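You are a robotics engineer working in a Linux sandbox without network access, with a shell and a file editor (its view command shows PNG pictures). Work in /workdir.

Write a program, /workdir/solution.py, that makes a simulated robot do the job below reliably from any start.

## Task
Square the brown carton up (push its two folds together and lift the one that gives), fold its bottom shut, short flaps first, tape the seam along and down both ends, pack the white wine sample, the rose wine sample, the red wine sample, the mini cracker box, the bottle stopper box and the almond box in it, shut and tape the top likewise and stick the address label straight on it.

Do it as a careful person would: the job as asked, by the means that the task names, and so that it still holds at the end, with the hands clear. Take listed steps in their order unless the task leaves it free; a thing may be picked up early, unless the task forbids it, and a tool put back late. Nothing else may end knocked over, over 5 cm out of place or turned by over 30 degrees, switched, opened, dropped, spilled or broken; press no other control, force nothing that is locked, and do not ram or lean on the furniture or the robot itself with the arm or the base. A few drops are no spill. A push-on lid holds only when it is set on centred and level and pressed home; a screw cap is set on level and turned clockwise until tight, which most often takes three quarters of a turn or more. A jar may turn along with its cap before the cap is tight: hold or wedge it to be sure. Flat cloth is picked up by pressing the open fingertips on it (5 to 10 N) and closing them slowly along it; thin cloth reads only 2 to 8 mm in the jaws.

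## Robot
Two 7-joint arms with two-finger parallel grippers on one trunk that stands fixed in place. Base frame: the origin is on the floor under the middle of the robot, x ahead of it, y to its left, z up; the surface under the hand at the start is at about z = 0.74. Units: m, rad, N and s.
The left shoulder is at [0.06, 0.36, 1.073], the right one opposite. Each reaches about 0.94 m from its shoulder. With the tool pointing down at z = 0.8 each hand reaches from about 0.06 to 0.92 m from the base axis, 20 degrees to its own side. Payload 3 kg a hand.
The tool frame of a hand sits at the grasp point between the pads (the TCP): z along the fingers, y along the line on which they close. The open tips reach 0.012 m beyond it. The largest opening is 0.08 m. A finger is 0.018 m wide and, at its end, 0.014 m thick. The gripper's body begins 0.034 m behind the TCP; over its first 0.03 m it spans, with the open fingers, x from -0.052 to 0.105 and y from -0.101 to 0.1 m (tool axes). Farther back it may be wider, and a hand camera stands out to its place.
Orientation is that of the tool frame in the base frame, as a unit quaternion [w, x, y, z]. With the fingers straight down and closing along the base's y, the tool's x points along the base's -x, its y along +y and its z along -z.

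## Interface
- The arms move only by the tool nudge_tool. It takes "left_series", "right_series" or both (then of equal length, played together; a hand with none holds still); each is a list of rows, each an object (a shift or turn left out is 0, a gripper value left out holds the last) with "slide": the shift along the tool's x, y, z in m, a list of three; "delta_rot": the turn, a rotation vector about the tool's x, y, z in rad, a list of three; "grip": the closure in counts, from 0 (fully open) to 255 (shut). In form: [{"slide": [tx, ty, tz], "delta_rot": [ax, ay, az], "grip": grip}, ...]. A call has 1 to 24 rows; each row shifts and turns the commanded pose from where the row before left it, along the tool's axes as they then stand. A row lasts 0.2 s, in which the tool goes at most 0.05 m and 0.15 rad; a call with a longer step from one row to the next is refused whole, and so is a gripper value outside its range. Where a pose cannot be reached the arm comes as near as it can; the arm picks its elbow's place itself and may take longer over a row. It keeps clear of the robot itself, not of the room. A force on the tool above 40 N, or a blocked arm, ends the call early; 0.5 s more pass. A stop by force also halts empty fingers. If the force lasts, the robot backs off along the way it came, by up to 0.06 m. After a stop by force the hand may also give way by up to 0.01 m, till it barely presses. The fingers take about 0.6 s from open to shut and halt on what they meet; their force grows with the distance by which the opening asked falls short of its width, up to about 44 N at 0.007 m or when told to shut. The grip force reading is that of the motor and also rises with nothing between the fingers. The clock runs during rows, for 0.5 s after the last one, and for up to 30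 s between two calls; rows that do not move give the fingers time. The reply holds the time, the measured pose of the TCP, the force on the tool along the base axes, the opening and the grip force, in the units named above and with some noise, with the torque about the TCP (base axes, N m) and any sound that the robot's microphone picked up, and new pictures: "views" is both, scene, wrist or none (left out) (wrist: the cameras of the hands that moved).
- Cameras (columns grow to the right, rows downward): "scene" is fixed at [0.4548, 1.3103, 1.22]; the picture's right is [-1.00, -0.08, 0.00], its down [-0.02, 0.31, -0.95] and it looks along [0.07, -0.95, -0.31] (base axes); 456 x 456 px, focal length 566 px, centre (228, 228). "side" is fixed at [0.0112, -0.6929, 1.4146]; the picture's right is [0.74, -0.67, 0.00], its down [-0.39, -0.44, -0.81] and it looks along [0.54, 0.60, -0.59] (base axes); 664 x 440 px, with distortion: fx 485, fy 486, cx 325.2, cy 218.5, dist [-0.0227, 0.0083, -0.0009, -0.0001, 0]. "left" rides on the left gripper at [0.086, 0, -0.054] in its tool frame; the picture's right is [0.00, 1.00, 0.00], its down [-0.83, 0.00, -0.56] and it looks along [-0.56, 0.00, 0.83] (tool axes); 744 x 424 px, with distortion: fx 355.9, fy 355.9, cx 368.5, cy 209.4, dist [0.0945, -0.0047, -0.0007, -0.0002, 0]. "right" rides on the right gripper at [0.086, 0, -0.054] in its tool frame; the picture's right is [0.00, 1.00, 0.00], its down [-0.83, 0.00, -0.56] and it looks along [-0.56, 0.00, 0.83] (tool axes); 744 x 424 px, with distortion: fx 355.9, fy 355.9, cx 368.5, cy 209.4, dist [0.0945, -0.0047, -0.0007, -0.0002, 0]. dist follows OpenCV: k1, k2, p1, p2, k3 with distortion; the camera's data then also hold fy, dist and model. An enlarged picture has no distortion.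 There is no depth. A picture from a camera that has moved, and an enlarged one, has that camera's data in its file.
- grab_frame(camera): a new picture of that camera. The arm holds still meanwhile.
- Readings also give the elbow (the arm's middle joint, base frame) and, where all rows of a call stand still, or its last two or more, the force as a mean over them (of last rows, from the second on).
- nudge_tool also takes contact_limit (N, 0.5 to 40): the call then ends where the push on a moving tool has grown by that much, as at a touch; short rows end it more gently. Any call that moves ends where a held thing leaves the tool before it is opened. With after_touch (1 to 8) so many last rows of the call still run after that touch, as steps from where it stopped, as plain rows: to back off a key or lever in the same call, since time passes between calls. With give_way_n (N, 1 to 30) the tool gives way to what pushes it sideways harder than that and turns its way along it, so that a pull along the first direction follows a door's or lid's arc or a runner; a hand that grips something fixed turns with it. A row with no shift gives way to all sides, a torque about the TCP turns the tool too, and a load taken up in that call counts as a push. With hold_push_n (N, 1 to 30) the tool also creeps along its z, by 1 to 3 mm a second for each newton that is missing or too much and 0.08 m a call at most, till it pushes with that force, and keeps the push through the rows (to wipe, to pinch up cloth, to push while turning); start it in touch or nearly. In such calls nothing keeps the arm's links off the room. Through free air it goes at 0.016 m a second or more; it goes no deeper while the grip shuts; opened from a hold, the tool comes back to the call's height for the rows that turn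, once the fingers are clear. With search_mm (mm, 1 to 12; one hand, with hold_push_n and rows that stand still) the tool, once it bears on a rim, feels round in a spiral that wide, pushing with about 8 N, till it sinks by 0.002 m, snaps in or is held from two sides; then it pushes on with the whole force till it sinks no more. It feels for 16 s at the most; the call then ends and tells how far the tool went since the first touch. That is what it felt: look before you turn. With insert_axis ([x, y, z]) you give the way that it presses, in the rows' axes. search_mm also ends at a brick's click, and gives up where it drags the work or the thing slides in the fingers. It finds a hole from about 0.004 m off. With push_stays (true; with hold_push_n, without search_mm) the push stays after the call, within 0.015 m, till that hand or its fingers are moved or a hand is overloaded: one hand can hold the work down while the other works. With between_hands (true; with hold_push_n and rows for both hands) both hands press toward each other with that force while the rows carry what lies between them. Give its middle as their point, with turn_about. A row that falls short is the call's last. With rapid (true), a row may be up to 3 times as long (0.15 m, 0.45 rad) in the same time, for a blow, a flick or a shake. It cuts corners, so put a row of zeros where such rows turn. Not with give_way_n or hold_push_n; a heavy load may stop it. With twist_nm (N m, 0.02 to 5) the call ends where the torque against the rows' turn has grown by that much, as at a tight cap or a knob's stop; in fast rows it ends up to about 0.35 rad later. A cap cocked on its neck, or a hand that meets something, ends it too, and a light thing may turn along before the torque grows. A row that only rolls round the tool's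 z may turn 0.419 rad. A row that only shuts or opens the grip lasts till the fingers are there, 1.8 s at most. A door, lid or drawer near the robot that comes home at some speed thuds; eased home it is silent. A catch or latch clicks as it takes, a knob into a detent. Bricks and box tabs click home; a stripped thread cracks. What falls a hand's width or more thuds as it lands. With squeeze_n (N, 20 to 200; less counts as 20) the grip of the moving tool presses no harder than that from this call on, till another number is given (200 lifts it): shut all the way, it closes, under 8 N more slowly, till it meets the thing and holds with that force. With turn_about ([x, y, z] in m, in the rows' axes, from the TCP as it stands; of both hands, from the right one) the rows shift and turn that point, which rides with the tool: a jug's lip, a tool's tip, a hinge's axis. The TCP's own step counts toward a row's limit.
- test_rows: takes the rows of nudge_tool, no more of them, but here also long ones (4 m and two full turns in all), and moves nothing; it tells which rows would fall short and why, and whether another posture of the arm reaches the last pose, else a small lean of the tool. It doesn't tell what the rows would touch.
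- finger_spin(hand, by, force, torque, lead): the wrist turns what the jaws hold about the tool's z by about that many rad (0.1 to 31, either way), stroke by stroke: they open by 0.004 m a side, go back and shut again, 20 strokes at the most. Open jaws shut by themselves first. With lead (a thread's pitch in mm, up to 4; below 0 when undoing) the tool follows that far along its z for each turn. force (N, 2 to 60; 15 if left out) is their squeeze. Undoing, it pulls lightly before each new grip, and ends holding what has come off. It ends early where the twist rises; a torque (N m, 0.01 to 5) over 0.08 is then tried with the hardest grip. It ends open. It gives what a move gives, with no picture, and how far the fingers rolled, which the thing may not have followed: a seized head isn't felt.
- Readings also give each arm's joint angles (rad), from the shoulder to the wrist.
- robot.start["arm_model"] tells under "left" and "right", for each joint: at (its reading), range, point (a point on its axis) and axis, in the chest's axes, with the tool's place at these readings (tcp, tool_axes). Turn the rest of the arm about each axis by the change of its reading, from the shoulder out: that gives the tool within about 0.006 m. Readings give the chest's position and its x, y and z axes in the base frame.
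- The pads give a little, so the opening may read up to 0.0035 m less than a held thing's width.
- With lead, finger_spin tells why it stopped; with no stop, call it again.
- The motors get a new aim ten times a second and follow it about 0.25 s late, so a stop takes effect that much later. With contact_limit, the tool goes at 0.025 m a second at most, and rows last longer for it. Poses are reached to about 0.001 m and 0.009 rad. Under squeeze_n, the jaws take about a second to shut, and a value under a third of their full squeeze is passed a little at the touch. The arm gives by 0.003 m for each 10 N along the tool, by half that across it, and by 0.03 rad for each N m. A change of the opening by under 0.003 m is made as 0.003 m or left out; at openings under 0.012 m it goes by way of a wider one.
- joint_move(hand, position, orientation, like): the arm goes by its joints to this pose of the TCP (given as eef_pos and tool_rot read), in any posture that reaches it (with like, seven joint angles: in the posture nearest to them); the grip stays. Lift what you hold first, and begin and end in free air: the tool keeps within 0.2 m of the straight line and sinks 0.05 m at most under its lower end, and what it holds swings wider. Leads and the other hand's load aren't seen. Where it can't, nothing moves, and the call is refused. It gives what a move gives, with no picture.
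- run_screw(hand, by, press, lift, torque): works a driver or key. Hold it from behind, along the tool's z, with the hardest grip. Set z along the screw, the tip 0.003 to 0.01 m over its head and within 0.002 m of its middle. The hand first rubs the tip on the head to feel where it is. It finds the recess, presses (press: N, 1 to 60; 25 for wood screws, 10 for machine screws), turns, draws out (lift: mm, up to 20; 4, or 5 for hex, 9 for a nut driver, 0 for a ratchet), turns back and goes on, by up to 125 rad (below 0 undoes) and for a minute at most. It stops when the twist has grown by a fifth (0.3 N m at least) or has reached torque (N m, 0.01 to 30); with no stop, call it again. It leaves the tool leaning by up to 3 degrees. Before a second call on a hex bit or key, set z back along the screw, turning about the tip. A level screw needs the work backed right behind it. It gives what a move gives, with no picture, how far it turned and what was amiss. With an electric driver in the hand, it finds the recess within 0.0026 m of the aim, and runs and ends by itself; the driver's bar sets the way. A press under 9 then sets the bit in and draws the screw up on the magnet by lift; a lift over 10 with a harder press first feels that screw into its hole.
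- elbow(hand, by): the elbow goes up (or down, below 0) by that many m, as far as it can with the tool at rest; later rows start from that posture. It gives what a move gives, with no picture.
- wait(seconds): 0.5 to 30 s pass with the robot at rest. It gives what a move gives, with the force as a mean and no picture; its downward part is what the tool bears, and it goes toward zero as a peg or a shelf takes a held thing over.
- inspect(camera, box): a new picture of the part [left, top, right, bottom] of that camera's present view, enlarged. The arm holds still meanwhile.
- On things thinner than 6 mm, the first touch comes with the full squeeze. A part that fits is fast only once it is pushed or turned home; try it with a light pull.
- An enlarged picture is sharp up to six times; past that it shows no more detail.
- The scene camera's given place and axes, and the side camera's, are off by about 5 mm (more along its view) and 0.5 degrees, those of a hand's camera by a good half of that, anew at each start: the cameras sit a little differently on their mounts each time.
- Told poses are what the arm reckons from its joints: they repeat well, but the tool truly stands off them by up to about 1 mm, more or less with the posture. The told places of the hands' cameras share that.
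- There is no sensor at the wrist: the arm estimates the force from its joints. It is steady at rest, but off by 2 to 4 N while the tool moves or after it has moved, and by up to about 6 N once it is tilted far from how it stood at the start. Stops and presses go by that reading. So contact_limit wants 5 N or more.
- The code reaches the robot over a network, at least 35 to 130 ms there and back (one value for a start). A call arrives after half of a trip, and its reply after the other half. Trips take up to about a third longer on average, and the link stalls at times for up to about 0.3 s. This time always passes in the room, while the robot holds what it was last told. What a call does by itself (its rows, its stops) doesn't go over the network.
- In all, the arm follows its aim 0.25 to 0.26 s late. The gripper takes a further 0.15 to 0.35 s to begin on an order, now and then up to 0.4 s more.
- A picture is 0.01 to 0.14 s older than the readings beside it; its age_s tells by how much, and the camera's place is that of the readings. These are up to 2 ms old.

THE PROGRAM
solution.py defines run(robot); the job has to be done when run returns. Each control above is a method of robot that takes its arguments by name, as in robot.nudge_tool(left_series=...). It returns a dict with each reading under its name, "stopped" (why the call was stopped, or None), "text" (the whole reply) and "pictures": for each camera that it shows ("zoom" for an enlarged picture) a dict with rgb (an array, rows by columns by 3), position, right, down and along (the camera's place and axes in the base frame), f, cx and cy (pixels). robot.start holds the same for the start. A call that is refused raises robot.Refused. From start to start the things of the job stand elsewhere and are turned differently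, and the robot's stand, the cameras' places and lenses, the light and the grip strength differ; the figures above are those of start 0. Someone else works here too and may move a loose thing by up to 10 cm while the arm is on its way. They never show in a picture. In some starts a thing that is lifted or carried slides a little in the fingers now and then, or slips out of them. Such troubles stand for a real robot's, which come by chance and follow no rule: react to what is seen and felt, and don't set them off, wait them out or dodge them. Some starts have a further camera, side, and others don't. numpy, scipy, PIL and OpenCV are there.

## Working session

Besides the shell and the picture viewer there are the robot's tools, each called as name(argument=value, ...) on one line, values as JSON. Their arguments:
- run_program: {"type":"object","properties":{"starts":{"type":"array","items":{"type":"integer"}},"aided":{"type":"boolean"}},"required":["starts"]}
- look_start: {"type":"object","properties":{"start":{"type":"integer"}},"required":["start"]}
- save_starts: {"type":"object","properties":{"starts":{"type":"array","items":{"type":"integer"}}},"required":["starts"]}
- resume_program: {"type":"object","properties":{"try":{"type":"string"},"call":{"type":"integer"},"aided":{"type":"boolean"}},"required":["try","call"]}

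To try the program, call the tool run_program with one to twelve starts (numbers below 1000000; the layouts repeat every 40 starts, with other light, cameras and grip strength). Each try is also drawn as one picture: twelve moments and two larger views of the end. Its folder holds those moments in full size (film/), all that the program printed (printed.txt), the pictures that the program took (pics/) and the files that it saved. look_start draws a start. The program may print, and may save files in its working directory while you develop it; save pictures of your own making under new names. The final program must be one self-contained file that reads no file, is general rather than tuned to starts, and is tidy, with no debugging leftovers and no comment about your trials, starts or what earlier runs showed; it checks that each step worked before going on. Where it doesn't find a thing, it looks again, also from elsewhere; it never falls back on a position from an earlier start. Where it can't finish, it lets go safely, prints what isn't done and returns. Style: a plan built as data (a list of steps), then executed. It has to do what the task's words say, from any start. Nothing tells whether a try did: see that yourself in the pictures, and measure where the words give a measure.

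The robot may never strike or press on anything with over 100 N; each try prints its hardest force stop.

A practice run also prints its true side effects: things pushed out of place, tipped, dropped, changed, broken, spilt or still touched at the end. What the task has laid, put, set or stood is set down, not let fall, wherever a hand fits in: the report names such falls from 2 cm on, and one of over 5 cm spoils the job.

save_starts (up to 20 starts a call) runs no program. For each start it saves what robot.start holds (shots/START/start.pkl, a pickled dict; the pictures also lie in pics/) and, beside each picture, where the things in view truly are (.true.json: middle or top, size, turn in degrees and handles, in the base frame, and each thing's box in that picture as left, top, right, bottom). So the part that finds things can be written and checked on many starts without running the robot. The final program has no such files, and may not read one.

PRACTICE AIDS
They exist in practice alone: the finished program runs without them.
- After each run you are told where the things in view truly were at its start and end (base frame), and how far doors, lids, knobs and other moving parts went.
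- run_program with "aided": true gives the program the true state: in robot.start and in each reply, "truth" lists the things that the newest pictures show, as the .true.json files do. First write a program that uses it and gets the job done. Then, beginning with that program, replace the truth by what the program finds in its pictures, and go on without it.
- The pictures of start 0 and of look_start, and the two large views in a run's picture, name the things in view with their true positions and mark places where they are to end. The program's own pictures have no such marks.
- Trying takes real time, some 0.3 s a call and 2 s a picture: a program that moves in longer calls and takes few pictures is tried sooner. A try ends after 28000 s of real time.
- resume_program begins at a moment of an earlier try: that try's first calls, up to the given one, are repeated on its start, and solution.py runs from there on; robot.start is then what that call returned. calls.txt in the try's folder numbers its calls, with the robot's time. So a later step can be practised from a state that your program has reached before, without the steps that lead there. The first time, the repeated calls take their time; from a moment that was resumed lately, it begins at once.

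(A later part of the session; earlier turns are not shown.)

```bash
cd /workdir; cat src/f_eyes.py src/h_square.py src/i_flaps.py
```

```text
# ---------------------------------------------------------------- finding things

# Two rounds of places (x, y, z, yaw, tilt) from which the left hand looks; the right hand mirrors them.
VANTAGES = ([(0.56, 0.2, 1.15, 25, 8), (0.66, 0.42, 1.14, -35, 12), (0.5, 0.58, 1.13, 45, 12), (0.6, 0.33, 1.17, 85, 12)],
            [(0.5, 0.25, 1.22, 0, 15), (0.62, 0.5, 1.1, -60, 5), (0.52, 0.52, 1.2, 20, 20), (0.58, 0.25, 1.12, 60, 20)])


def guess_at(place):
    def faces(values):
        return Place(vec(*values[:2], TABLE), values[2]).outer(place.shape.faces)

    return Guess(place.shape.paint, faces, vec(*place.middle[:2], place.yaw), vec(0.03, 0.03, 10))


def tube_faces(values):
    """The lying carton, from the middle and bearing of its upper wall and the angle at which its short walls stand."""
    x, y, yaw, angle = values
    back, top = -0.17 * cos(angle), 0.17 * sin(angle) + 0.004
    ring = np.array([(-0.122, 0, top), (0.122, 0, top), (back + 0.122, 0, 0), (back - 0.122, 0, 0)])
    rims = [corners + 0.136 * side * ACROSS for corners, side in ((ring, 1), (ring, -1), (np.roll(ring, 1, 0), -1), (np.roll(ring, 1, 0), 1))]
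    return Place(vec(x, y, TABLE), yaw).outer(np.stack(rims, 1))


def box_faces(hinges, values):
    """The standing box, from its middle, bearing and skew and the folds of its far, left, near and right flaps."""
    x, y, yaw, skew, *folds = values
    along, across = heading(yaw) * (LENGTH / 2 + 0.002), heading(yaw + 90 + skew) * (WIDTH / 2 + 0.002)
    foot = vec(x, y, TABLE) + [along - across, along + across, across - along, -along - across]
    faces = [foot]
    for a, b, fold, lower in zip(foot, np.roll(foot, -1, 0), folds, (0.004, 0, 0.004, 0)):
        hinge = (hinges - TABLE - lower) * UP
        tip = hinge + FLAP * (UP * cos(fold) + heading(bearing(b - a) + 90) * sin(fold))
        faces += [[a, b, b + hinge, a + hinge], [a + hinge, b + hinge, b + tip, a + tip]]
    return np.array(faces)


def far_hand(box):
    """The hand that has the shorter way to the box's far end."""
    return LEFT if box.at(0.2)[1] > -0.01 else RIGHT


def watch_pose(hand, box):
    """A hand beside and above the box, its camera looking at it."""
    outward = SIDE[hand] * box.across
    return at_height(box.middle + 0.27 * outward, 1.12), leaning(outward, 15, outward)


def slit_darkness(views, blank):
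    """How much darker than the card the two slits are that a flat carton shows beside its middle."""
    lines = blank.outer(np.array([[(x, y, 0.012) for y in (-0.12, -0.1, -0.08, -0.06, 0.06, 0.08, 0.1, 0.12)]
                                  for x in np.arange(-0.045, -0.025, 0.001)]))
    seen = [view.colours(lines) for view in views]
    return sum(np.ptp(colours[..., 0], axis=0) @ (clear.min(0) == 1) for colours, clear in seen)


class Eyes:
    """The hands' cameras, and the places where they last saw each thing."""

    def __init__(self, rig):
        self.rig = rig
        self.cameras = {hand: Camera() for hand in HANDS}
        self.vantages = list(VANTAGES)
        self.places = {}

    def view(self, hand):
        rig, other = self.rig, OTHER[hand]
        reply = rig.robot.grab_frame(camera=hand)
        view = View(self.cameras[hand], reply["pictures"][hand])
        arm = rig.arms[other].balls(rig.joints(other)[None])[0, :7]
        keep(self, hand, reply)  # dev
        view.hide(np.vstack([carried(finger_balls(rig.width(hand)), rig.pose(hand)),
                             hand_balls(rig.width(other), rig.pose(other)), np.insert(arm, 3, 0.07, 1)]))
        return view

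    def survey(self):
        """Views of the whole table from both hands, from other places than the last time."""
        rig, views = self.rig, []
        self.vantages.reverse()
        rig.rest(*HANDS)
        rig.grip({LEFT: OPEN, RIGHT: OPEN})
        for x, y, z, yaw, tilt in self.vantages[0]:
            ways = {hand: heading(SIDE[hand] * yaw) for hand in HANDS}
            rig.follow({hand: [(vec(x, SIDE[hand] * y, z), leaning(way, tilt, -way))] for hand, way in ways.items()})
            views += map(self.view, HANDS)
        rig.follow({hand: [REST[hand]] for hand in HANDS})
        return views

    def others(self, *names):
        """The places of the things on the table, but for the named ones."""
        return [place for name, place in self.places.items() if name not in ("table", *names)]

    def find(self, views, name, shapes, near=None, apart_from=None):
        """The place of a thing that has one of the shapes, or None; near is a point within 0.15 m of it."""
        best = 0.0, None
        for shape in shapes:
            cell = max(0.004, shape.size.max() / 80)
            chart = Chart(views, shape.paint, TABLE + shape.faces[..., 2].mean() * (name != "leaflet"), cell)
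            if "table" in self.places:
                chart.painted *= covered(chart.points, self.places["table"], 0.005)
            if near is not None:
                chart.painted *= np.linalg.norm((chart.points - near)[..., :2], axis=2) < 0.15 + shape.size.max() / 2
            for place in apart_from or self.others(name):
                chart.painted *= ~covered(chart.points, place, 0.015 if place.shape.size[2] > 0.05 else 0.004)
            score, middle, yaw = chart.search(shape.faces, shape.yaws)
            guess = guess_at(Place(middle, yaw, shape))
            fit(views, [guess], (3 * cell, 1.5 * cell, cell))
            log('.   find', name, '%.2f %.2f' % (score, guess.match), guess.seen, guess.values)  # dev
            if score > 0.15 and guess.match > 0.4 and score + guess.match > best[0]:
                best = score + guess.match + 0.03, Place(vec(*guess.values[:2], TABLE), guess.values[2], shape)
        place = best[1]
        if name == "carton" and place:
            return max(place, Place(place.middle, place.yaw - 180, place.shape), key=lambda p: slit_darkness(views, p))
        return place

    def learn(self, views):
        """Finds all things, and from them the table's tones and the cameras' true places. Tells what is missing."""
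        middle = block_balls((0.45, -0.55, TABLE), (0.9, 0.55, TABLE), 0.015)[None, :, :3]
        for camera in self.cameras.values():
            seen = np.vstack([colours[clear == 1] for colours, clear in
                              (view.colours(middle) for view in views if view.camera is camera)])
            camera.table += np.median(seen[np.abs(seen - np.median(seen, 0))[:, 1:].max(1) < 0.08], 0)
        self.places = {}
        for name, shapes in SHAPES.items():
            if place := self.find(views, name, shapes[:1]):
                self.places[name] = place
        guesses = list(map(guess_at, self.places.values()))
        fit(views, guesses, (0.008, 0.004, 0.003), self.cameras.values())
        for place, guess in zip(self.places.values(), guesses):
            place.middle, place.yaw = vec(*guess.values[:2], TABLE), wrap(guess.values[2])
        return [name for name in SHAPES if name not in self.places]

    def locate(self, name, *views):
        """Finds a thing anew: in some views and near its last place, or else anywhere on the table."""
        place = views and self.find(views, name, SHAPES[name], self.places[name].middle)
        if not place:
            views = self.survey()
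            place = self.find(views, name, SHAPES[name])
        if not place:
            place = self.find(views + self.survey(), name, SHAPES[name], apart_from=self.others("carton", *MOVABLE))
        if not place:
            raise Unseen(f"the {name} is not to be seen")
        self.places[name] = place
        compare(name, place)  # dev
        return place

    def come_to_watch(self, box, *hands):
        for hand in hands:
            if sum(apart(self.rig.aim[hand], watch_pose(hand, box))) > 0.15:
                self.rig.swing(hand, watch_pose(hand, box))

    def watch(self, box, *hands):
        self.come_to_watch(box, *hands)
        return list(map(self.view, hands))

    def carton(self, views, faces, starts, spread):
        """The best fit of the opened carton from some sets of values, looking farther afield while it is poor."""
        shifts = sorted(grid(*[np.linspace(-0.1, 0.1, 7)] * 2), key=np.linalg.norm)
        best = Guess(CARD, faces, None, None)
        for shift in shifts:
            for values in starts:
                guess = Guess(CARD, faces, np.append(values[:2] + shift, values[2:]), spread)
                fit(views, [guess], (0.02, 0.012, 0.006, 0.004))
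                best = max(best, guess, key=lambda one: one.match * (one.seen > 30))
            if best.match > 0.75:
                break
        log('    carton', best.values, best.seen, '%.2f' % best.match, shift)  # dev
        if best.match < 0.5:
            raise Trouble("the carton is not as it should be")
        return best.values

    def tube(self, blank):
        """The lying carton's upper wall, and the angle of its short walls."""
        starts = [vec(*blank.at(foot + 0.17 * cos(angle))[:2], blank.yaw, angle)
                  for foot, angle in ((0.005, 80), (-0.01, 55), (-0.05, 25), (-0.085, 4))]
        x, y, yaw, angle = self.carton(self.watch(Place(blank.middle, 0), *HANDS), tube_faces, starts, vec(0.05, 0.05, 15, 20))
        compare('tube', Place(vec(x, y, angle), yaw))  # dev
        return Place(vec(x, y, TABLE + 0.002 + 0.17 * sin(angle)), yaw), angle

    def box(self, hands, *folds):
        """Finds the standing box anew, from guesses at its flaps' folds (far, left, near, right). Tells the folds."""
        box = self.places["carton"]
        hinges = box.middle[2]
        values = self.carton(self.watch(box, *hands), lambda values: box_faces(hinges, values),
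                             [vec(*box.middle[:2], box.yaw, 0, *fold) for fold in folds],
                             vec(0.05, 0.05, 15, 0.2 if hinges == UPRIGHT else 3, 5, 5, 5, 5))
        self.places["carton"] = box_at(values, values[2], hinges)
        compare('box', self.places["carton"])  # dev
        return values[4:]

    def in_box(self, view, name):
        """Whether a view from above shows an item's paint inside the open box."""
        shape = SHAPES[name][0]
        points = self.places["carton"].outer(grid(np.arange(-0.11, 0.11, 0.004), np.arange(-0.075, 0.075, 0.004), -0.06))
        colours, clear = view.colours(points[None])
        share = (likeness(colours, shape.paint) * clear).sum() * 0.004 ** 2 / shape.size[:2].prod()
        log('    inbox', name, '%.2f' % share)  # dev
        return share > 0.15

    def handle(self):
        """Where the gun's handle ends in the right hand (along the tool's x), and how it is tipped between the pads."""
        (p, rotation), view = self.rig.pose(RIGHT), self.view(RIGHT)
        handle = (block_faces(*HANDLE) - GRIP) @ IN_HAND

        def faces(values):
            return (handle @ (turn(UP, values[4]) @ turn(ACROSS, values[3])).T + values[:3]) @ rotation.T + p

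        line = np.arange(-0.005, -0.03, -0.0005)
        colours, clear = view.colours(grid(line, np.linspace(-0.004, 0.004, 9), 0.001).reshape(9, -1, 3) @ rotation.T + p)
        _, red, yellow = colours.mean(0).T
        end = line[np.argmax(np.cumsum(((yellow < 0.53 * red) & (clear.min(0) == 1)) - 0.5))]
        guess = Guess(RED, faces, np.zeros(5), vec(0.02, 0.003, 0.001, 10, 2))
        fit([view], [guess], (0.005, 0.002, 0.001))
        log('    handle %.1f' % (end * 1000), np.round(guess.values * [1000, 1000, 1000, 1, 1], 1), '%.2f' % guess.match, true_seat(p, rotation))  # dev
        return vec(end, guess.values[3])

    def tape(self):
        """Whether tape lies all along the seam and down both ends."""
        box, far = self.places["carton"], far_hand(self.places["carton"])
        across = (-0.05, -0.04, 0.04, 0.05, -0.013, -0.008, 0.008, 0.013)

        def contrast(view, along, up):
            colours, _ = view.colours(box.outer(grid(along, across, up)).reshape(len(across), -1, 3))
            return np.linalg.norm(np.median(colours[4:], 0)[:, 1:] - np.median(colours[:4], 0)[:, 1:], axis=1)

        tops, ends = [], []
        for hand, end in ((far, 1), (OTHER[far], -1)):
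            outward = unit(end * box.along + 0.4 * SIDE[hand] * box.across)
            self.rig.swing(hand, (box.at(0.14 * end, 0.09 * SIDE[hand], 0.1), leaning(outward, 10, outward)))
            view = self.view(hand)
            self.rig.swing(hand, watch_pose(hand, box))
            tops.append(contrast(view, np.linspace(-0.11, 0.11, 23), 0.003))
            ends.append(contrast(view, end * CORNER, np.linspace(-0.012, -0.024, 4)))
            log('    tape', end, np.round(tops[-1][::2] * 100).astype(int), np.round(100 * contrast(view, end * CORNER, 0.003 - np.arange(0.01, 0.08, 0.005))).astype(int))  # dev
        return np.concatenate([np.max(tops, 0), *ends]).min() > 0.08

    def stuck_label(self):
        """The label's place on top of the box, or None."""
        box, label = self.places["carton"], SHAPES["label"][0]
        shape = replace(label, faces=label.faces * (1, 1, 0) + (UPRIGHT + 0.003 - TABLE) * UP)
        place = self.find(self.watch(box, *HANDS), "label", [shape], box.middle, self.others("label", "carton"))
        return place if place and covered(place.middle, box, 0) else None


# ---------------------------------------------------------------- squaring the carton up
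# The flat carton's length points at the fold that gives; its bottom flaps are then on the right.

def drag_way(blank, goal, cost):
    """Places through which the flat carton goes to a goal, turning where the cost of the room it takes is least."""
    yaws = np.append(blank.yaw, span(blank.yaw, blank.yaw + wrap(goal.yaw - blank.yaw), 8))

    def way(via):
        first, last = ([a + (b - a) * share for share in span(0, 1, 0.03 / (0.001 + np.linalg.norm(b - a)))]
                       for a, b in ((blank.middle, via), (via, goal.middle)))
        stops = [(p, yaws[0]) for p in first] + [(via, yaw) for yaw in yaws[1:]] + [(p, yaws[-1]) for p in last]
        return [Place(*stop, blank.shape) for stop in stops]

    def trouble(via):
        detour = np.linalg.norm(via - blank.middle) + np.linalg.norm(via - goal.middle)
        return cost(np.vstack(list(map(place_balls, way(via))))) + 0.1 * detour

    vias = (blank.middle + goal.middle) / 2 + grid(np.linspace(-0.09, 0.09, 7), np.linspace(-0.06, 0.06, 5), 0)
    return way(min(vias, key=trouble))


def dragging_points(way):
    """For each hand, its fingertip's points on the flat carton along as much of a way as the arms can follow."""
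    def followed(along, across, first):
        points = []
        for place in way:
            angle = first + place.yaw - way[0].yaw
            pair = [place.at(along, across) + 0.115 * SIDE[hand] * heading(angle) for hand in HANDS]
            if abs(angle - 90) > 30 or max(map(stretch, HANDS, pair)) > 0.77 or (np.abs(place.inner(pair)) > (0.16, 0.125, 1)).any():
                break
            points.append(pair)
        return points

    choices = sorted(grid(np.linspace(-0.12, 0.12, 13), np.linspace(-0.1, 0.1, 11), range(62, 119, 7)),
                     key=lambda choice: math.hypot(*choice[:2]) + 0.0003 * abs(choice[2] - 90))
    points = max((followed(*choice) for choice in choices), key=len)
    if len(points) < 2:
        raise Trouble("the carton is out of reach")
    return dict(zip(HANDS, zip(*points)))


def drag_carton(job):
    """Slides and turns the flat carton, under a fingertip of each hand, to where the hands have room at its folds."""
    rig = job.rig

    def poses(part, height):
        return {hand: [(p + height * UP, leaning(SIDE[hand] * ACROSS, 5, SIDE[hand] * ACROSS)) for p in points[hand][part]]
                for hand in HANDS}

    for _ in range(6):
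        blank = job.eyes.locate("carton", *job.eyes.watch(Place(job.box.middle, 0), *HANDS))
        if np.linalg.norm(blank.middle - job.flat.middle) < 0.008 and abs(wrap(blank.yaw - job.flat.yaw)) < 3:
            return blank
        points = dragging_points([blank] + drag_way(blank, job.flat, job.crowding))
        rig.grip({LEFT: 0, RIGHT: 0})
        rig.follow(poses(slice(1), 0.2))
        rig.follow(poses(slice(1), 0.036), pace=0.02)
        rig.follow(poses(slice(1), 0.018), pace=0.002, pressing=True)
        rig.follow(poses(slice(1, None), 0.018), pace=0.008, pressing=True)
        rig.follow(poses(slice(-1, None), 0.26))
    raise Trouble("the carton does not slide")


def stop_pose(blank, angle=0):
    """The left hand that stops one fold, leaning back as the wall beside it rises to an angle."""
    share = np.interp(angle, [60, 104], [0, 1])
    return blank.at(-0.22, 0, 0.013 + 0.025 * share), leaning(-blank.along, 8 + 12 * share, -blank.along)


def push_pose(blank):
    """The right hand, ready to push at the fold that gives."""
    return blank.at(0.223, 0, 0.014), leaning(-blank.along, 5, blank.along)


def corner_pose(hinge, x, angle, press):
    """The lifting hand on the rising corner, when the wall under it stands at an angle on its hinge."""
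    rotation = leaning(-x, np.interp(angle, [32, 70, 95], [5, 40, 45]), x)
    corner = hinge + (0.17 - press) * (x * cos(angle) + UP * sin(angle)) + 0.002 * UP
    return corner + rotation @ vec(0.0095, 0, np.interp(angle, [32, 60], [-0.004, 0.002])), rotation


def foot_slide(angle):
    """How far the carton's foot has slid away from the stop when its walls stand at an angle."""
    return np.interp(angle, [55, 70, 90, 104, 134], [0, 0.017, 0.032, 0.045, 0.091])


def raising_pose(hinge, x, angle):
    return corner_pose(hinge + foot_slide(angle) * x, x, angle, np.interp(angle, [105, 125], [0.004, 0.002]))


def tipping_way(tube):
    """The right hand's way to the upper bottom flap of the lying carton (three poses), and on till it hangs."""
    x, y = tube.along, tube.across
    p, rotation = tube.at(0, -0.115), aimed(y, x)
    tipped = [(p + UP * np.interp(a, [0, 20, 50, 90], [0.06, 0.14, 0.2, 0.16]) + y * 0.1 * a / 90, turn(-x, a) @ rotation)
              for a in (0, 10, 20, 35, 50, 70, 90)]
    return [(p - 0.06 * y + 0.12 * UP, turn(-x, 40) @ rotation), (p - 0.05 * y, rotation), (p, rotation)] + tipped


def squaring_stage(blank):
    push = push_pose(blank)
    raising = [raising_pose(blank.at(0.015), blank.along, angle) for angle in (32, 70, 104, 120, 134)]
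    return Stage([(RIGHT, 0.048, [moved(push, 0.1 * UP), push, *raising]),
                  (RIGHT, 0.048, tipping_way(Place(blank.at(0.02, 0, 0.17), blank.yaw))), (LEFT, 0.048, [stop_pose(blank)])],
                 [place_balls(blank)])


def come_to_folds(rig, blank, stop, push):
    rig.grip({LEFT: 0.048, RIGHT: 0.048})
    rig.swing(RIGHT, (at_height(push[0], 1.035), push[1]), push, *squaring_stage(blank).ways[0][2][2:])
    rig.swing(LEFT, moved(stop, 0.28 * UP), stop)
    rig.follow({LEFT: [moved(stop, 0.03 * UP)], RIGHT: [moved(push, 0.03 * UP)]})
    rig.follow({LEFT: [stop], RIGHT: [push]}, pace=0.004)


def squeeze_folds(rig, blank):
    """Pushes the folds together and lifts the one that gives to 32 degrees. Tells where the wall under it is hinged."""
    x = blank.along
    if not rig.shift(RIGHT, -0.045 * x, pace=0.002, touch=8):
        raise Trouble("the folds were not met")
    rig.shift(RIGHT, -0.008 * x + 0.006 * UP, pace=0.002, pressing=True)
    for _ in range(3):
        rig.shift(RIGHT, -0.003 * x, pace=0.002, pressing=True)
    fold = rig.pose(RIGHT)[0], push_pose(blank)[1]
    rig.move(RIGHT, *(moved(fold, 0.17 * (x * (cos(a) - cos(5)) + UP * (sin(a) - sin(5))) - x * 0.008 * (1 - a / 34))
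                      for a in span(5, 32, 3.3)), pressing=True)
    return at_height(rig.pose(LEFT)[0], TABLE + 0.003) + 0.25 * x


def raise_fold(rig, blank, hinge, angle):
    """Takes the walls from an angle well past upright, holds them there and lets them spring back to square."""
    x, angles = blank.along, span(angle, 104, 3)
    rig.follow({RIGHT: [raising_pose(hinge, x, a) for a in angles], LEFT: [stop_pose(blank, a) for a in angles]}, pressing=True)
    rig.shift(LEFT, -0.01 * x + 0.02 * UP, -0.1 * x + 0.15 * UP, -0.05 * x + 0.1 * UP)
    rig.move(RIGHT, *(raising_pose(hinge, x, a) for a in span(104, 134, 3)), pressing=True)
    rig.wait(3)
    rig.move(RIGHT, *(corner_pose(hinge + 0.089 * x, x, a, np.interp(a, [100, 130], [-0.003, 0])) for a in span(134, 78, 3)),
             pressing=True)
    rig.shift(RIGHT, 0.05 * x + 0.05 * UP, 0.08 * UP)


def square_up(job):
    rig, eyes = job.rig, job.eyes
    tube, angle = eyes.tube(job.box) if job.squeezed else (None, 0)
    if angle < 7:
        blank = drag_carton(job)
        come_to_folds(rig, blank, stop_pose(blank), push_pose(blank))
        job.squeezed = True
        raise_fold(rig, blank, squeeze_folds(rig, blank), 32)
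    elif angle < 72:
        hinge = at_height(tube.at(0.12 - 0.17 * cos(angle) - foot_slide(angle)), TABLE + 0.003)
        blank = Place(at_height(hinge - 0.035 * tube.along, TABLE), tube.yaw, job.box.shape)
        corner = raising_pose(hinge, tube.along, angle)
        come_to_folds(rig, blank, stop_pose(blank, angle), moved(corner, 0.025 * tube.along))
        rig.move(RIGHT, corner, pace=0.003, pressing=True)
        raise_fold(rig, blank, hinge - 0.005 * tube.along, angle)
    job.tube, angle = eyes.tube(job.box)
    if angle < 72:
        raise Trouble("the carton does not stay open")


def stand_up(job):
    rig, spot = job.rig, job.spot
    tube, job.tube = job.tube or job.eyes.tube(job.box)[0], None
    over, before, grasp, *tipping = tipping_way(tube)
    down = spot.at(-0.01, -WIDTH / 2, 0.065), aimed(-UP, -spot.along)
    rig.grip({LEFT: OPEN, RIGHT: 0.048})
    rig.rest(LEFT)
    rig.swing(RIGHT, over, before, grasp, *tipping, down)
    rig.move(RIGHT, before)
    rig.move(RIGHT, grasp, pace=0.02)
    rig.grip({RIGHT: 0}, squeeze=200)
    try:
        if rig.width(RIGHT) < 0.0012:
            raise Trouble("the flap was not caught")
        rig.move(RIGHT, *tipping, moved(down, 0.075 * UP), moved(down, 0.015 * UP), gently=True, pace=0.03, swing=0.1)
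        rig.move(RIGHT, moved(down, -0.008 * UP), pace=0.002, touch=6)
    finally:
        rig.grip({RIGHT: 0.03})
    job.eyes.places["carton"] = spot
    rig.shift(RIGHT, 0.1 * UP)


# ---------------------------------------------------------------- folding the flaps
# The box's length points away from the robot, its "across" to the robot's left.

STANDING, CREASED, SHUT = (0, 0, 0, 0), (75, 50, 75, 50), (90, 90, 90, 90)
FOLD_STATES = STANDING, (72, 0, 72, 0), (75, 50, 75, 0), (75, 0, 75, 50), CREASED, SHUT


def short_flap_pose(box, hand, angle):
    """An open hand whose inner finger has folded the short flap at its end to an angle."""
    end, camera = (1 if hand == far_hand(box) else -1), SIDE[far_hand(box)]
    lever = np.interp(angle, [0, 40], [0.06, 0.05])
    inward = lever * sin(angle) - 0.002 * cos(angle) - np.interp(angle, [80, 110], [0.054, 0.042])
    height = lever * cos(angle) + 0.002 * sin(angle) - 0.004 + TIP
    return box.at(end * (LENGTH / 2 - inward), -0.0265 * camera, height), aimed(-UP, camera * box.across)


def edge_pose(box, hand, angle, press, lean=15):
    """An open hand with both fingertips on the edge of the long flap at its side, folded to an angle."""
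    outward = SIDE[hand] * box.across
    rotation = leaning(outward, lean, outward)
    edge = box.at(0, SIDE[hand] * (WIDTH / 2 - FLAP * sin(angle)), FLAP * cos(angle) + 0.00175 * sin(angle) - press)
    return edge - TIP * rotation[:, 2], rotation


def folding_stage(box):
    return Stage([(hand, OPEN, [short_flap_pose(box, hand, angle) for angle in (-15, 40, 122)]) for hand in HANDS],
                 [place_balls(box)])


def fold_short_flaps(rig, box):
    """Folds both short flaps well past level and holds them there, so that they stay nearly shut."""
    far = far_hand(box)

    def sweep(first, last):
        rig.follow({hand: [short_flap_pose(box, hand, a) for a in span(first, last, 8)] for hand in HANDS},
                   pressing=True)

    for hand in (far, OTHER[far]):
        ready = short_flap_pose(box, hand, -15)
        above = moved(ready, 0.05 * UP)
        aside = moved(above, 0.08 * UP + 0.15 * SIDE[hand] * box.across - 0.05 * box.along * (hand == far))
        rig.swing(hand, aside, above, ready, short_flap_pose(box, hand, 122))
        rig.move(hand, above, ready)
    sweep(-15, 122)
    rig.wait(5)
    sweep(122, 50)
    rig.follow({hand: [(at_height(rig.aim[hand][0], box.middle[2] + 0.115), rig.aim[hand][1])] for hand in HANDS})


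def crease_long_flap(rig, box, hand, first=0.0, midway=None):
    """Folds a long flap flat from the angle at which it stands, and holds it there so that it stays half shut."""
    def pressed(angle):
        return edge_pose(box, hand, angle, 0.0045, np.interp(angle, [0, 35, 60], [15, 30, 15]) if midway else 15)

    rig.move(hand, edge_pose(box, hand, first, -0.05), edge_pose(box, hand, first, -0.012))
    rig.move(hand, pressed(first), pace=0.002, pressing=True)
    rig.move(hand, *map(pressed, span(first, 35, 4)), pressing=True)
    if midway:
        midway()
    rig.move(hand, *map(pressed, span(35, 88, 5)), pressing=True)
    rig.wait(4)
    rig.move(hand, *(edge_pose(box, hand, a, np.interp(a, [30, 88], [-0.005, 0.002])) for a in span(88, 30, 7)))
    rig.move(hand, moved(rig.aim[hand], 0.06 * UP + 0.1 * SIDE[hand] * box.across), watch_pose(hand, box))


def fold_three_flaps(job):
    """Short flaps first; one hand holds them down till the first long flap is over them."""
    rig, holder = job.rig, far_hand(job.box)
    folder = OTHER[holder]
    fold_short_flaps(rig, job.box)
    rig.shift(folder, 0.3 * SIDE[folder] * job.box.across + 0.08 * UP)
    rig.swing(folder, watch_pose(folder, job.box), *(edge_pose(job.box, folder, angle, 0) for angle in (0, 88)))
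    job.eyes.box([folder], (72, 0, 72, 0))
    box = job.box
    hold = box.at(0, 0.05 * SIDE[holder], TIP - 0.004), aimed(-UP, SIDE[holder] * box.across)

    def let_go():
        rig.shift(holder, 0.03 * UP, pace=0.01)
        rig.shift(holder, 0.085 * UP)
        rig.move(holder, watch_pose(holder, box))

    rig.move(holder, moved(hold, 0.11 * UP), moved(hold, 0.05 * UP))
    rig.move(holder, hold, pace=0.005, pressing=True)
    crease_long_flap(rig, box, folder, midway=let_go)


def fold_flaps(job):
    rig, eyes = job.rig, job.eyes
    rig.grip({LEFT: OPEN, RIGHT: OPEN})
    for _ in range(5):
        folds = dict(zip(HANDS, eyes.box(HANDS, *FOLD_STATES[:-1])[1::2]))
        hand = min(folds, key=folds.get)
        if folds[hand] > 30:
            return
        if max(folds.values()) < 30:
            centre_box(job)
            fold_three_flaps(job)
        else:
            crease_long_flap(rig, job.box, hand, folds[hand] * (folds[hand] > 8))
    raise Trouble("a long flap stands up again")
```

```bash
cd /workdir; cat src/l_label.py src/x_plan.py src/y_run.py src/z_dev.py; cat tools/vis.py tools/build.py tools/lg.sh tools/sub.py
```

```text
# ---------------------------------------------------------------- the label
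# The right hand pinches the label's overhanging end at its right corner.

PINCH = vec(-0.046, -0.026, 0.075)
LAYING = [(0.057, 0.16, 80), (0.045, 0.108, 80), (0.04, 0.097, 78), (0.012, 0.08, 70), (-0.016, 0.05, 65), (-0.031, 0.025, 60)]


def pinch_rotation(place, skew, pitch, hang):
    """The hand on a label that lies like a place; with hang, the label's far end points that much down."""
    way = heading(place.yaw + 90 - skew)
    return turn(place.across, hang) @ aimed(way * cos(pitch) - UP * sin(pitch), np.cross(UP, way))


def peeling_way(label, skew):
    """The way to the label's corner (three poses), and on till it is peeled off upward and hangs."""
    corner = PINCH - 0.00015 * abs(skew) * AHEAD

    def peeled(length, hang, pitch):
        return label.at(*corner + length * vec(1 - cos(hang), 0, sin(hang))), pinch_rotation(label, skew, pitch, hang)

    pinch = peeled(0, 0, 25)
    aside = moved(pinch, -0.045 * heading(label.yaw + 90 - skew))
    top = Place(peeled(0.1, 90, 0)[0] + 0.1 * UP - np.clip(label.middle[0] - 0.55, 0, 0.05) * AHEAD, label.yaw / 2)
    return [moved(aside, 0.15 * UP), aside, pinch, peeled(0.015, 25, 20), peeled(0.034, 40, 5),
            peeled(0.06, 55, 0), peeled(0.115, 65, 0), (top.middle, pinch_rotation(top, skew, 0, 90))]


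def peeling_skew(rig, label):
    return max((0, 20, -15, 35), key=lambda skew: min(rig.comfort(RIGHT, peeling_way(label, skew)), 0.2))


def laying_way(box, skew):
    """The way that sets the hanging label's far end on the right long flap and rolls it down toward the robot."""
    return [(box.at(along, PINCH[1] - FLAP / 2, up + 0.002), pinch_rotation(box, skew, 0, hang)) for along, up, hang in LAYING]


def laying_stage(box):
    way = laying_way(box, 0)
    return Stage([(RIGHT, 0.02, [way[0], way[-1], moved(way[-1], -0.03 * box.across)])])


def label_work(job):
    label = job.eyes.places["label"]
    return Stage([(RIGHT, 0.03, peeling_way(label, peeling_skew(job.rig, label))), *laying_stage(job.box).ways])


def peel_label(job):
    rig, eyes = job.rig, job.eyes
    rig.grip({RIGHT: 0.027})
    rig.swing(RIGHT, (eyes.places["label"].at(up=0.28) - 0.06 * AHEAD, aimed(-UP, -AHEAD)))
    label = eyes.locate("label", eyes.view(RIGHT))
    skew = peeling_skew(rig, label)
    above, aside, pinch, *peeling, hanging = way = peeling_way(label, skew)
    rig.swing(RIGHT, *way, *laying_way(job.box, skew)[::5])
    rig.move(RIGHT, aside)
    rig.move(RIGHT, pinch, pace=0.01)
    rig.grip({RIGHT: 0.012})
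    rig.move(RIGHT, *peeling[:2], pace=0.004)
    rig.grip({RIGHT: 0}, squeeze=200)
    rig.move(RIGHT, *peeling[2:], pace=0.006)
    job.pinch = skew
    rig.move(RIGHT, hanging, gently=True, pace=0.02)


def lay_label(job):
    rig, box = job.rig, job.box
    way = laying_way(box, job.pinch)
    rig.move(RIGHT, *way[:2], gently=True, pace=0.02)
    rig.move(RIGHT, *way[2:], pace=0.004)
    rig.grip({RIGHT: 0.02})
    job.pinch = None
    rig.shift(RIGHT, -0.03 * box.across, pace=0.004)
    rig.shift(RIGHT, -0.04 * box.across + 0.2 * UP)


def stick_label(job):
    job.eyes.box(HANDS, SHUT)
    if job.eyes.stuck_label():
        return
    if job.pinch is None:
        peel_label(job)
    lay_label(job)
    if not job.eyes.stuck_label():
        raise Trouble("the label is not on the box")


def press_label(job):
    """Dabs the whole label down with the fingertips."""
    rig, box = job.rig, job.box

    def seen():
        label = job.eyes.stuck_label()
        if not label:
            raise Trouble("the label is not on the box")
        return Place(at_height(label.middle, UPRIGHT), box.yaw + wrap(label.yaw - box.yaw, 180))

    def dab(along, up):
        return laid.at(along, 0, TIP + up), aimed(-UP, -laid.along)

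    laid = seen()
    rig.swing(RIGHT, dab(0.046, 0.18), dab(0.046, 0), dab(-0.046, 0))
    for opening in (0.008, 0.042):
        rig.grip({RIGHT: opening})
        rig.move(RIGHT, dab(0.046, 0.03))
        rig.move(RIGHT, *(dab(along, up) for along in np.linspace(0.046, -0.046, 5)
                          for up in (0.016, 0.008, 0.004, 0.002, 0, 0, 0.016)), pressing=True)
    rig.rise(RIGHT, FREE)
    skew = seen().yaw - box.yaw
    log('    label skew %.1f' % skew); label_report(box)  # dev
    if abs(skew) > 10:
        raise Trouble(f"the label is {abs(skew):.0f} degrees askew")


# ---------------------------------------------------------------- the plan

class Job:
    """The robot and what is known of the work so far."""

    def __init__(self, robot):
        self.rig = Rig(robot)
        self.eyes = Eyes(self.rig)
        self.flat = self.spot = self.tube = self.gun_home = self.held = self.pinch = None
        self.squeezed = self.on_end = False

    @property
    def box(self):
        return self.eyes.places["carton"]

    def crowding(self, balls):
        """What it costs to take up some room: little for an item in the way, more for the gun, most for what must stay."""
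        weights = {"leaflet": 3, "label": 3, GUN: 0.3, "table": 0, "carton": 0}
        return sum(weight * (gap < 0.008) * (1 + 10 * (0.008 - gap)) for name, place in self.eyes.places.items()
                   if (weight := weights.get(name, 0.015)) for gap in [room(balls, [place])])


def look_round(job):
    missing = job.eyes.learn(job.eyes.survey())
    for name, place in job.eyes.places.items(): compare(name, place, 0.003)  # dev
    for name in missing:
        job.eyes.locate(name)
    job.gun_home = job.eyes.places[GUN]


def clear_hands(job):
    """Takes the hands off the work and rests them. What they hold is put back, what they lost is looked for."""
    rig, (name, hold) = job.rig, job.held or (None, None)
    if job.held and not rig.holds(hold.hand, job.eyes.places[name].shape.width):
        job.held = None
    empty = [hand for hand in HANDS if not (job.held and hand == hold.hand)]
    with suppress(Trouble):
        rig.follow({hand: [moved(rig.pose(hand), -0.03 * rig.pose(hand)[1][:, 2])] for hand in empty}, pace=0.01)
    for hand in sorted(empty, key=lambda hand: -rig.pose(hand)[0][2]):
        with suppress(Trouble):
            rig.rise(hand, FREE)
        rig.swing(hand, REST[hand])
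    if job.held:
        put_at(job, job.eyes.places[name])
        rig.rest(hold.hand)
    elif name:
        job.eyes.locate(name)


@dataclass(frozen=True)
class Step:
    """A step of the plan. Each looks at the state of the work first and checks its result, so it can be tried again."""
    name: str
    action: object
    arguments: tuple = ()
    attempts: int = 4
    needed: bool = True


PLAN = [
    Step("look round", look_round),
    Step("make room", make_room),
    Step("square the carton up", square_up),
    Step("stand the carton bottom up", stand_up),
    Step("fold the bottom shut", fold_flaps),
    Step("tape the bottom", tape_seam, (box_work,)),
    Step("lay the tape gun aside", put_gun_away, (box_work,)),
    Step("turn the box over", turn_over, attempts=2),
    *(Step(f"pack the {item.name}", pack, (item,)) for item in ITEMS),
    Step("fold the top shut", fold_flaps),
    Step("tape the top", tape_seam, (label_work,)),
    Step("put the tape gun back", put_gun_away, (label_work,), attempts=2, needed=False),
    Step("stick the label on", stick_label),
    Step("press the label down", press_label, attempts=2),
    Step("take the hands clear", clear_hands),
]


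def carry_out(job, step):
    """Tells whether a step worked within its attempts."""
    mishaps = Trouble, job.rig.robot.Refused
    for _ in range(step.attempts):
        try:
            if job.held:
                clear_hands(job)
            step.action(job, *step.arguments)
            return True
        except mishaps as mishap:
            print(f"{step.name}: {mishap}")
            trouble(job)  # dev
            with suppress(*mishaps):
                clear_hands(job)
    return False


def run(robot):
    job, undone = Job(robot), list(PLAN)
    for step in PLAN:
        if carry_out(job, step):
            undone.remove(step)
        elif step.needed:
            break
    print("Not done: " + "; ".join(step.name for step in undone) if undone else "The parcel is packed, taped and labelled.")

import sys, pickle, base64, traceback, time
np.set_printoptions(precision=4, suppress=True, linewidth=200)
_LOG = open('log.txt', 'w'); TRUTH = {}; ROBOT = None
def log(*a): print(*a, file=_LOG, flush=True)
def note(r):
    tr = r.get('truth'); new = {}
    if tr:
        for t in (tr['things'] if isinstance(tr, dict) else tr): new[t['name']] = t
    TRUTH.update(new); return new
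def peek(cam, show=True):
    new = note(ROBOT.grab_frame(camera=cam)); c = new.get('brown carton', {})
    if show: log('   PEEK', cam, c.get('centre'), c.get('yaw'), c.get('tilt'), ' '.join('%s=%.0f' % (''.join(w[0] for w in n.split()[2:]), t['now']) for n, t in sorted(new.items()) if 'now' in t and abs(t['now']) > 0.6 and 'left wall' not in n and 'back wall' not in n))
def zoom(cam, P, half):
    c = CAMS[cam] if cam in CAMS else ROBOT.grab_frame(camera=cam)['pictures'][cam]
    if cam in ('scene', 'side'): CAMS[cam] = c
    d = np.asarray(P) - c['position']; z = d @ c['along']
    u = c['cx'] + c['f'] * (d @ c['right']) / z; v = c['cy'] + c['f'] * (d @ c['down']) / z; h = half * c['f'] / z
    H, W = c['rgb'].shape[:2]
    note(ROBOT.inspect(camera=cam, box=[int(max(0, u - h * W / H)), int(max(0, v - h)), int(min(W, u + h * W / H)), int(min(H, v + h))]))
CAMS = {}
_call = Rig.call
def _logged(self, control, **a):
    aim = dict(self.aim); s = _call(self, control, **a); r = self.reading
    heard = [x for x in r['text'].split('\n') if 'heard' in x]
    for h in HANDS:
        if h + '_series' in a or a.get('hand') == h or np.linalg.norm(self.force(h)) > 7:
            p, R = self.pose(h); e = apart((p, R), aim[h])[1]; F = self.force(h); jm = control == 'joint_move' and a['hand'] == h
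            loud = jm or s or heard or np.linalg.norm(F) > 7 or e > 0.025 or np.linalg.norm(p - aim[h][0]) > 0.004
            log('%s%.1f' % (' ' if loud else '.', r['clock']), h[0], np.round(p, 3), *(('jm', np.round(self.joints(h), 2)) if jm else ('e', np.round((p - aim[h][0]) * 1000).astype(int), '%.2f' % e, 'F', np.round(F).astype(int), 'w%.3f' % self.width(h), np.round(self.joints(h), 2) if e > 0.05 else '')), (s or '')[:70].replace('stopped in ', ''), *[x[:60] for x in heard])
    return s
Rig.call = _logged
_N = [0]; STEP = ['']
def keep(eyes, hand, r):
    new = note(r); pic = dict(r['pictures'][hand]); pic['rgb'] = cv2.imencode('.png', pic['rgb'])[1]; _N[0] += 1
    pickle.dump(dict(hand=hand, tag=STEP[0], pic=pic, truth=dict(TRUTH), cams=_pack(eyes.cameras), places=_pack(eyes.places), reading={k: v for k, v in eyes.rig.reading.items() if k.startswith(('left', 'right', 'clock'))}), open('view%03d_%s_%s.pkl' % (_N[0], STEP[0], hand[0]), 'wb'))
def compare(name, place, least=0):
    try:
        per = 180; extra = ''
        if name == 'box':
            end = 'bottom' if place.middle[2] > 0.88 else 'top'
            P = [vec(*TRUTH['brown carton %s %s flap' % (s, end)]['pivot']) for s in ('front', 'back')]
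            t = Place((P[0] + P[1]) / 2, bearing(TRUTH['brown carton front %s flap' % end]['axis']))
            extra = ' '.join('%s%.0f' % (s[0], TRUTH['brown carton %s %s flap' % (s, end)]['now']) for s in ('left', 'right', 'front', 'back')) + ' w%.0f z%.3f' % (TRUTH['brown carton right wall']['now'], t.middle[2])
        else:
            q = TRUTH[{'carton': 'brown carton', 'tube': 'brown carton', GUN: 'red tape gun', 'label': 'address label', 'leaflet': 'carton leaflet'}.get(name, name)]
            t = Place(vec(*q['centre']), q['yaw']); extra = 'tilt %d' % q['tilt'] if q['tilt'] else ''
            if name == 'carton': t.middle = t.at(0.085); per = 360
            if name == 'tube': a = TRUTH['brown carton right wall']['now']; t.middle = t.at(0.17 * cos(a)); extra = 'angle %.0f' % a
            if name == 'leaflet': t.middle = t.at(0, -0.092)
            if name in ('label', 'leaflet'): t.yaw += 90
        d = (place.middle - t.middle)[:2]
        if np.linalg.norm(d) >= least: log('    CMP', name, np.round(place.middle[:2], 3), '%.0f' % place.yaw, 'err', np.round(d * 1000).astype(int), '%.1f' % wrap(place.yaw - t.yaw, per), extra)
    except KeyError: pass
def packed(item):
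    box = JOB.box; out = []
    for i in ITEMS[:ITEMS.index(item) + 1]:
        if t := TRUTH.get(i.name): c = box.inner(vec(*t['centre'])); out.append('%s %d,%d,%d y%d t%d' % (i.name[:3], c[0] * 1000, c[1] * 1000, t['centre'][2] * 1000 - 740, wrap(t['yaw'] - box.yaw - 90, 180), t['tilt']))
    log('    IN', ' | '.join(out))
def true_seat(p, R):
    t = TRUTH.get('red tape gun')
    return np.round((R.T @ (vec(*t['centre']) - p) - IN_HAND @ (vec(0, 0, .029) - GRIP)) * 1000) if t else ''
def tape_pictures(box):
    if ZOOMS:
        zoom('scene', box.at(0, 0, -0.02), 0.17)
def label_report(box):
    if t := TRUTH.get('address label'): log('    LABEL', np.round(box.inner(vec(*t['centre'])) * 1000), 'yaw %.1f tilt %s' % (wrap(t['yaw'] + 90 - box.yaw, 180), t['tilt']))
ZOOMS = True; _T = [0]
def trouble(job):
    log('TROUBLE %s @%s' % (str(sys.exc_info()[1])[:110], ' '.join(f.name + ':%d' % f.lineno for f in traceback.extract_tb(sys.exc_info()[2])[1:])))
    _T[0] += 1; _save(job, 't%d' % _T[0])
    if _T[0] > 5: raise KeyboardInterrupt
def _pack(o):
    if isinstance(o, Place): return {'__place': (o.middle, o.yaw, next(((n, i) for n, L in SHAPES.items() for i, s in enumerate(L) if s is o.shape), o.shape and 'box'))}
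    if isinstance(o, Camera): return {'__cam': (o.error, o.table)}
    if isinstance(o, tuple) and len(o) == 2 and isinstance(o[1], Hold): return {'__held': (o[0], vars(o[1]))}
    if isinstance(o, dict): return {k: _pack(v) for k, v in o.items()}
    return o
def _unpack(o):
    if not isinstance(o, dict): return o
    if '__cam' in o: return Camera(*o['__cam'])
    if '__held' in o: h = Hold(**o['__held'][1]); return o['__held'][0], GUN_HOLD if h == GUN_HOLD else h
    if '__seat' in o: return None
    if '__place' in o:
        m, y, s = o['__place']; return box_at(m, y, m[2]) if s == 'box' else Place(m, y, s and SHAPES[s[0]][s[1]])
    return {k: _unpack(v) for k, v in o.items()}
def _save(job, name):
    pickle.dump({'job': _pack({k: v for k, v in vars(job).items() if k not in ('rig', 'eyes')}), 'eyes': _pack({k: v for k, v in vars(job.eyes).items() if k != 'rig'}), 'aim': job.rig.aim, 'truth': TRUTH, 'clock': ROBOT.wait(seconds=0.5)['clock']}, open('state_%s.pkl' % name, 'wb'))
NAMES = 'look room square stand fold tape gun flip pack0 pack1 pack2 pack3 pack4 pack5 fold2 tape2 gun2 label press clear'.split()
def run(robot):
    global ROBOT, JOB
    ROBOT = robot; note(robot.start); JOB = job = Job(robot); first = 0; assert len(NAMES) == len(PLAN)
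    CAMS.update({k: v for k, v in robot.start.get('pictures', {}).items() if k in ('scene', 'side')})
    if STATE:
        st = pickle.loads(base64.b64decode(STATE)); first = NAMES.index(FIRST)
        vars(job).update(_unpack(st['job'])); vars(job.eyes).update(_unpack(st['eyes'])); job.rig.aim = {h: st['aim'][h] if apart(st['aim'][h], job.rig.pose(h))[0] < 0.012 else job.rig.pose(h) for h in HANDS}; TRUTH.update(st['truth'])
        job.gun_home = job.gun_home or job.eyes.places.get(GUN)
        with suppress(Exception): CAMS['side'] = ROBOT.grab_frame(camera='side')['pictures']['side']
    try:
        if EXP:
            job.rig.aim = {h: job.rig.pose(h) for h in HANDS}
            if not exp(job): return
        if STATE and AFTER_TROUBLE: clear_hands(job)
        for name, step in list(zip(NAMES, PLAN))[first:]:
            _save(job, name); STEP[0] = name
            if name == LAST: break
            log('==', name, '%.0f' % job.rig.reading['clock'], time.strftime('%H:%M'))
            if not carry_out(job, step) and step.needed: log('GAVE UP'); break
        else: _save(job, 'end'); log('DONE')
    except KeyboardInterrupt: log('TOO MANY')
    except Exception: log('CRASH', traceback.format_exc()[-700:])
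exec(open('/workdir/tools/data.py').read())
import time
LOG=[]
def log(*a): LOG.append(a)
def views_of(shots,cams):
    out=[]
    for s in shots:
        v=View(cams[s['hand']],s['pic']); r=s['reading']; h=s['hand']
        def pose(h):
            w,x,y,z=r[h+'_tool_rot']; return np.array(r[h+'_eef_pos']),Rotation.from_quat([x,y,z,w]).as_matrix()
        o=OTHER[h]; arm=ARM[o].balls(np.array(r[o+'_joint angles'])[None])[0,:7]
        v.hide(np.vstack([carried(finger_balls(r[h+'_grip_width']),pose(h)),hand_balls(r[o+'_grip_width'],pose(o)),np.insert(arm,3,.07,1)])); out.append(v)
    return out
def draw(v,guesses,reach=None,k=1):
    im=cv2.resize((v.picture['rgb']*(.6+.4*v.clear[...,None])).astype(np.uint8),None,fx=k,fy=k,interpolation=cv2.INTER_CUBIC)
    for g in guesses:
        F=g.faces(g.values); e,p,o=v.outline(F)
        for q in v.pixels(v.position+p): cv2.circle(im,np.int32((q+.5)*k).tolist(),1,(0,255,255),-1)
        if reach:
            e,r,s=v.borders(F,g.paint,reach)
            for q,w in zip(v.pixels(v.position+r@v.axes.T),s):
                if w>.3: cv2.circle(im,np.int32((q+.5)*k).tolist(),1,(255,0,255),-1)
    return im
def sheet(ims,cols,w=None):
    if w: ims=[cv2.resize(i,(w,w*i.shape[0]//i.shape[1]),interpolation=cv2.INTER_AREA) for i in ims]
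    H=max(i.shape[0] for i in ims); W=max(i.shape[1] for i in ims); ims=[np.pad(i,((0,H-i.shape[0]),(0,W-i.shape[1]),(0,0))) for i in ims]
    while len(ims)%cols: ims.append(ims[0]*0)
    cv2.imwrite('/workdir/view/a.png',np.vstack([np.hstack(ims[i:i+cols]) for i in range(0,len(ims),cols)])[...,::-1])
def true_places(truth):
    T={}
    for n,t in truth.items():
        if 'yaw' not in t or 'centre' not in t: continue
        p=Place(at_height(t['centre'],TABLE),t['yaw'])
        if n=='brown carton': T['carton']=Place(p.at(.085),p.yaw)
        elif n=='red tape gun': T['tape gun']=p
        elif n=='address label': T['label']=Place(p.middle,p.yaw+90)
        elif n=='carton leaflet': T['leaflet']=Place(p.at(0,-.092),p.yaw+90)
        elif n in SHAPES: T[n]=p
    for n,p in T.items(): p.shape=SHAPES[n][0]
    return T
def found(n):
    P,C=pickle.load(open(f'/workdir/data/found{n}.pkl','rb')); e=Eyes(None)
    e.places={k:Place(m,y,SHAPES[k][0]) for k,(m,y) in P.items()}; e.cameras={h:Camera(*c) for h,c in C.items()}; return e
def plot(places,title='',extra=(),balls=None,k=260):
    im=np.full((int(1.0*k),int(1.6*k),3),255,np.uint8); f=lambda p:np.int32(np.c_[(0.8-p[:,1])*k,(1.2-p[:,0])*k])
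    for x in (0.3,0.6,0.9): cv2.polylines(im,[f(np.array([[x,-1],[x,1]]))],False,(225,225,225))
    for y in (-.6,-.3,0,.3,.6): cv2.polylines(im,[f(np.array([[0,y],[2,y]]))],False,(225,225,225))
    for n,p in list(places.items())+list(extra):
        for b in p.shape.blocks: cv2.polylines(im,[f(p.outer(block_faces(*b)[0]))],True,{'carton':(200,100,0),'tape gun':(255,0,0),'label':(0,0,0),'table':(120,120,120),'leaflet':(150,150,150)}.get(n,(0,150,0)),1,cv2.LINE_AA)
        if n=='carton': cv2.polylines(im,[f(np.array([p.at(.2,-.13),p.at(.2,.13)]))],False,(0,0,255),2)
    cv2.putText(im,str(title),(3,14),0,0.5,(0,0,0)); return im
class _R: start=start(0)
def job_of(n):
    j=Job(_R); j.eyes=found(n); j.eyes.rig=j.rig; return j
def _unp(o):
    if not isinstance(o, dict): return o
    if '__cam' in o: return Camera(*o['__cam'])
    if '__place' in o:
        m, y, s = o['__place']; return box_at(m, y, m[2]) if s == 'box' else Place(m, y, s and SHAPES[s[0]][s[1]])
    return {k: _unp(v) for k, v in o.items()}
def dump(run,n):
    """(view, shot, eyes) of a dumped view"""
    import glob
    s=pickle.load(open(glob.glob(f'/workdir/runs/{run}*/view{n:03d}_*.pkl')[0],'rb')); s['pic']['rgb']=cv2.imdecode(s['pic']['rgb'],1)
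    e=Eyes(None); e.cameras=_unp(s['cams']); e.places=_unp(s['places']); r=s['reading']
    s['pose']={h:(np.array(r[h+'_eef_pos']),Rotation.from_quat(np.roll(r[h+'_tool_rot'],-1)).as_matrix()) for h in HANDS}
    return views_of([s],e.cameras)[0],s,e
"""build.py [RUN[_startN] STATE [FIRST]] [-l LAST] [-x exp.py]: dev solution.py; prints try and call for resume"""
import sys,glob,base64,pickle,re
a=sys.argv[1:]; last=None
if '-l' in a: i=a.index('-l'); last=a[i+1]; del a[i:i+2]
exp=''
if '-x' in a: i=a.index('-x'); exp=open(a[i+1]).read(); del a[i:i+2]
src=''.join(open(f).read() for f in sorted(glob.glob('/workdir/src/[a-z]_*.py')) if not f.endswith('y_run.py'))
state=first=None
if a:
    r,_,s=a[0].partition('_')
    d=glob.glob('/workdir/runs/%03d_start%s'%(int(r),s or '*'))[0]; raw=open(glob.glob(f'{d}/**/state_{a[1]}.pkl',recursive=True)[0],'rb').read()
    state=base64.b64encode(raw).decode(); first=a[2] if len(a)>2 else a[1]; clock=pickle.loads(raw)['clock']
    c=[l.split() for l in open(d+'/calls.txt') if re.match(r'\d+ ',l)]
    c=min((x for x in c if x[3]=='wait'),key=lambda x:abs(float(x[1])-clock)); print('try',d.split('/')[-1],'call',c[0],'(dt %.2f)'%(float(c[1])-clock))
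open('/workdir/solution.py','w').write(src+exp+f'AFTER_TROUBLE={bool(a and re.match(r"t[0-9]",a[1]))}\nEXP={bool(exp)}\nSTATE={state!r}\nFIRST={first!r}\nLAST={last!r}\n')
compile(open('/workdir/solution.py').read(),'s','exec')
#!/bin/sh
# lg.sh RUN_START [from-regex] [n]
d=$(ls -d /workdir/runs/$(printf %03d ${1%_*})_start${1#*_}); grep -v '^\.' $d/log.txt | grep -v ' jm ' | sed -n "/${2:-.}/,\$p" | head -${3:-400} | cut -c1-${W:-170}
def sub(f,a,b,n=1):
    f='/workdir/src/'+f if '/' not in f else f
    s=open(f).read(); assert a in s,(f,a); open(f,'w').write(s.replace(a,b) if n==0 else s.replace(a,b,n))
def cut(f,a,b,new):
    """replace from marker a up to (not including) marker b (None = end)"""
    f='/workdir/src/'+f if '/' not in f else f
    s=open(f).read(); i=s.index(a); j=s.index(b,i) if b else len(s); open(f,'w').write(s[:i]+new+s[j:])
```

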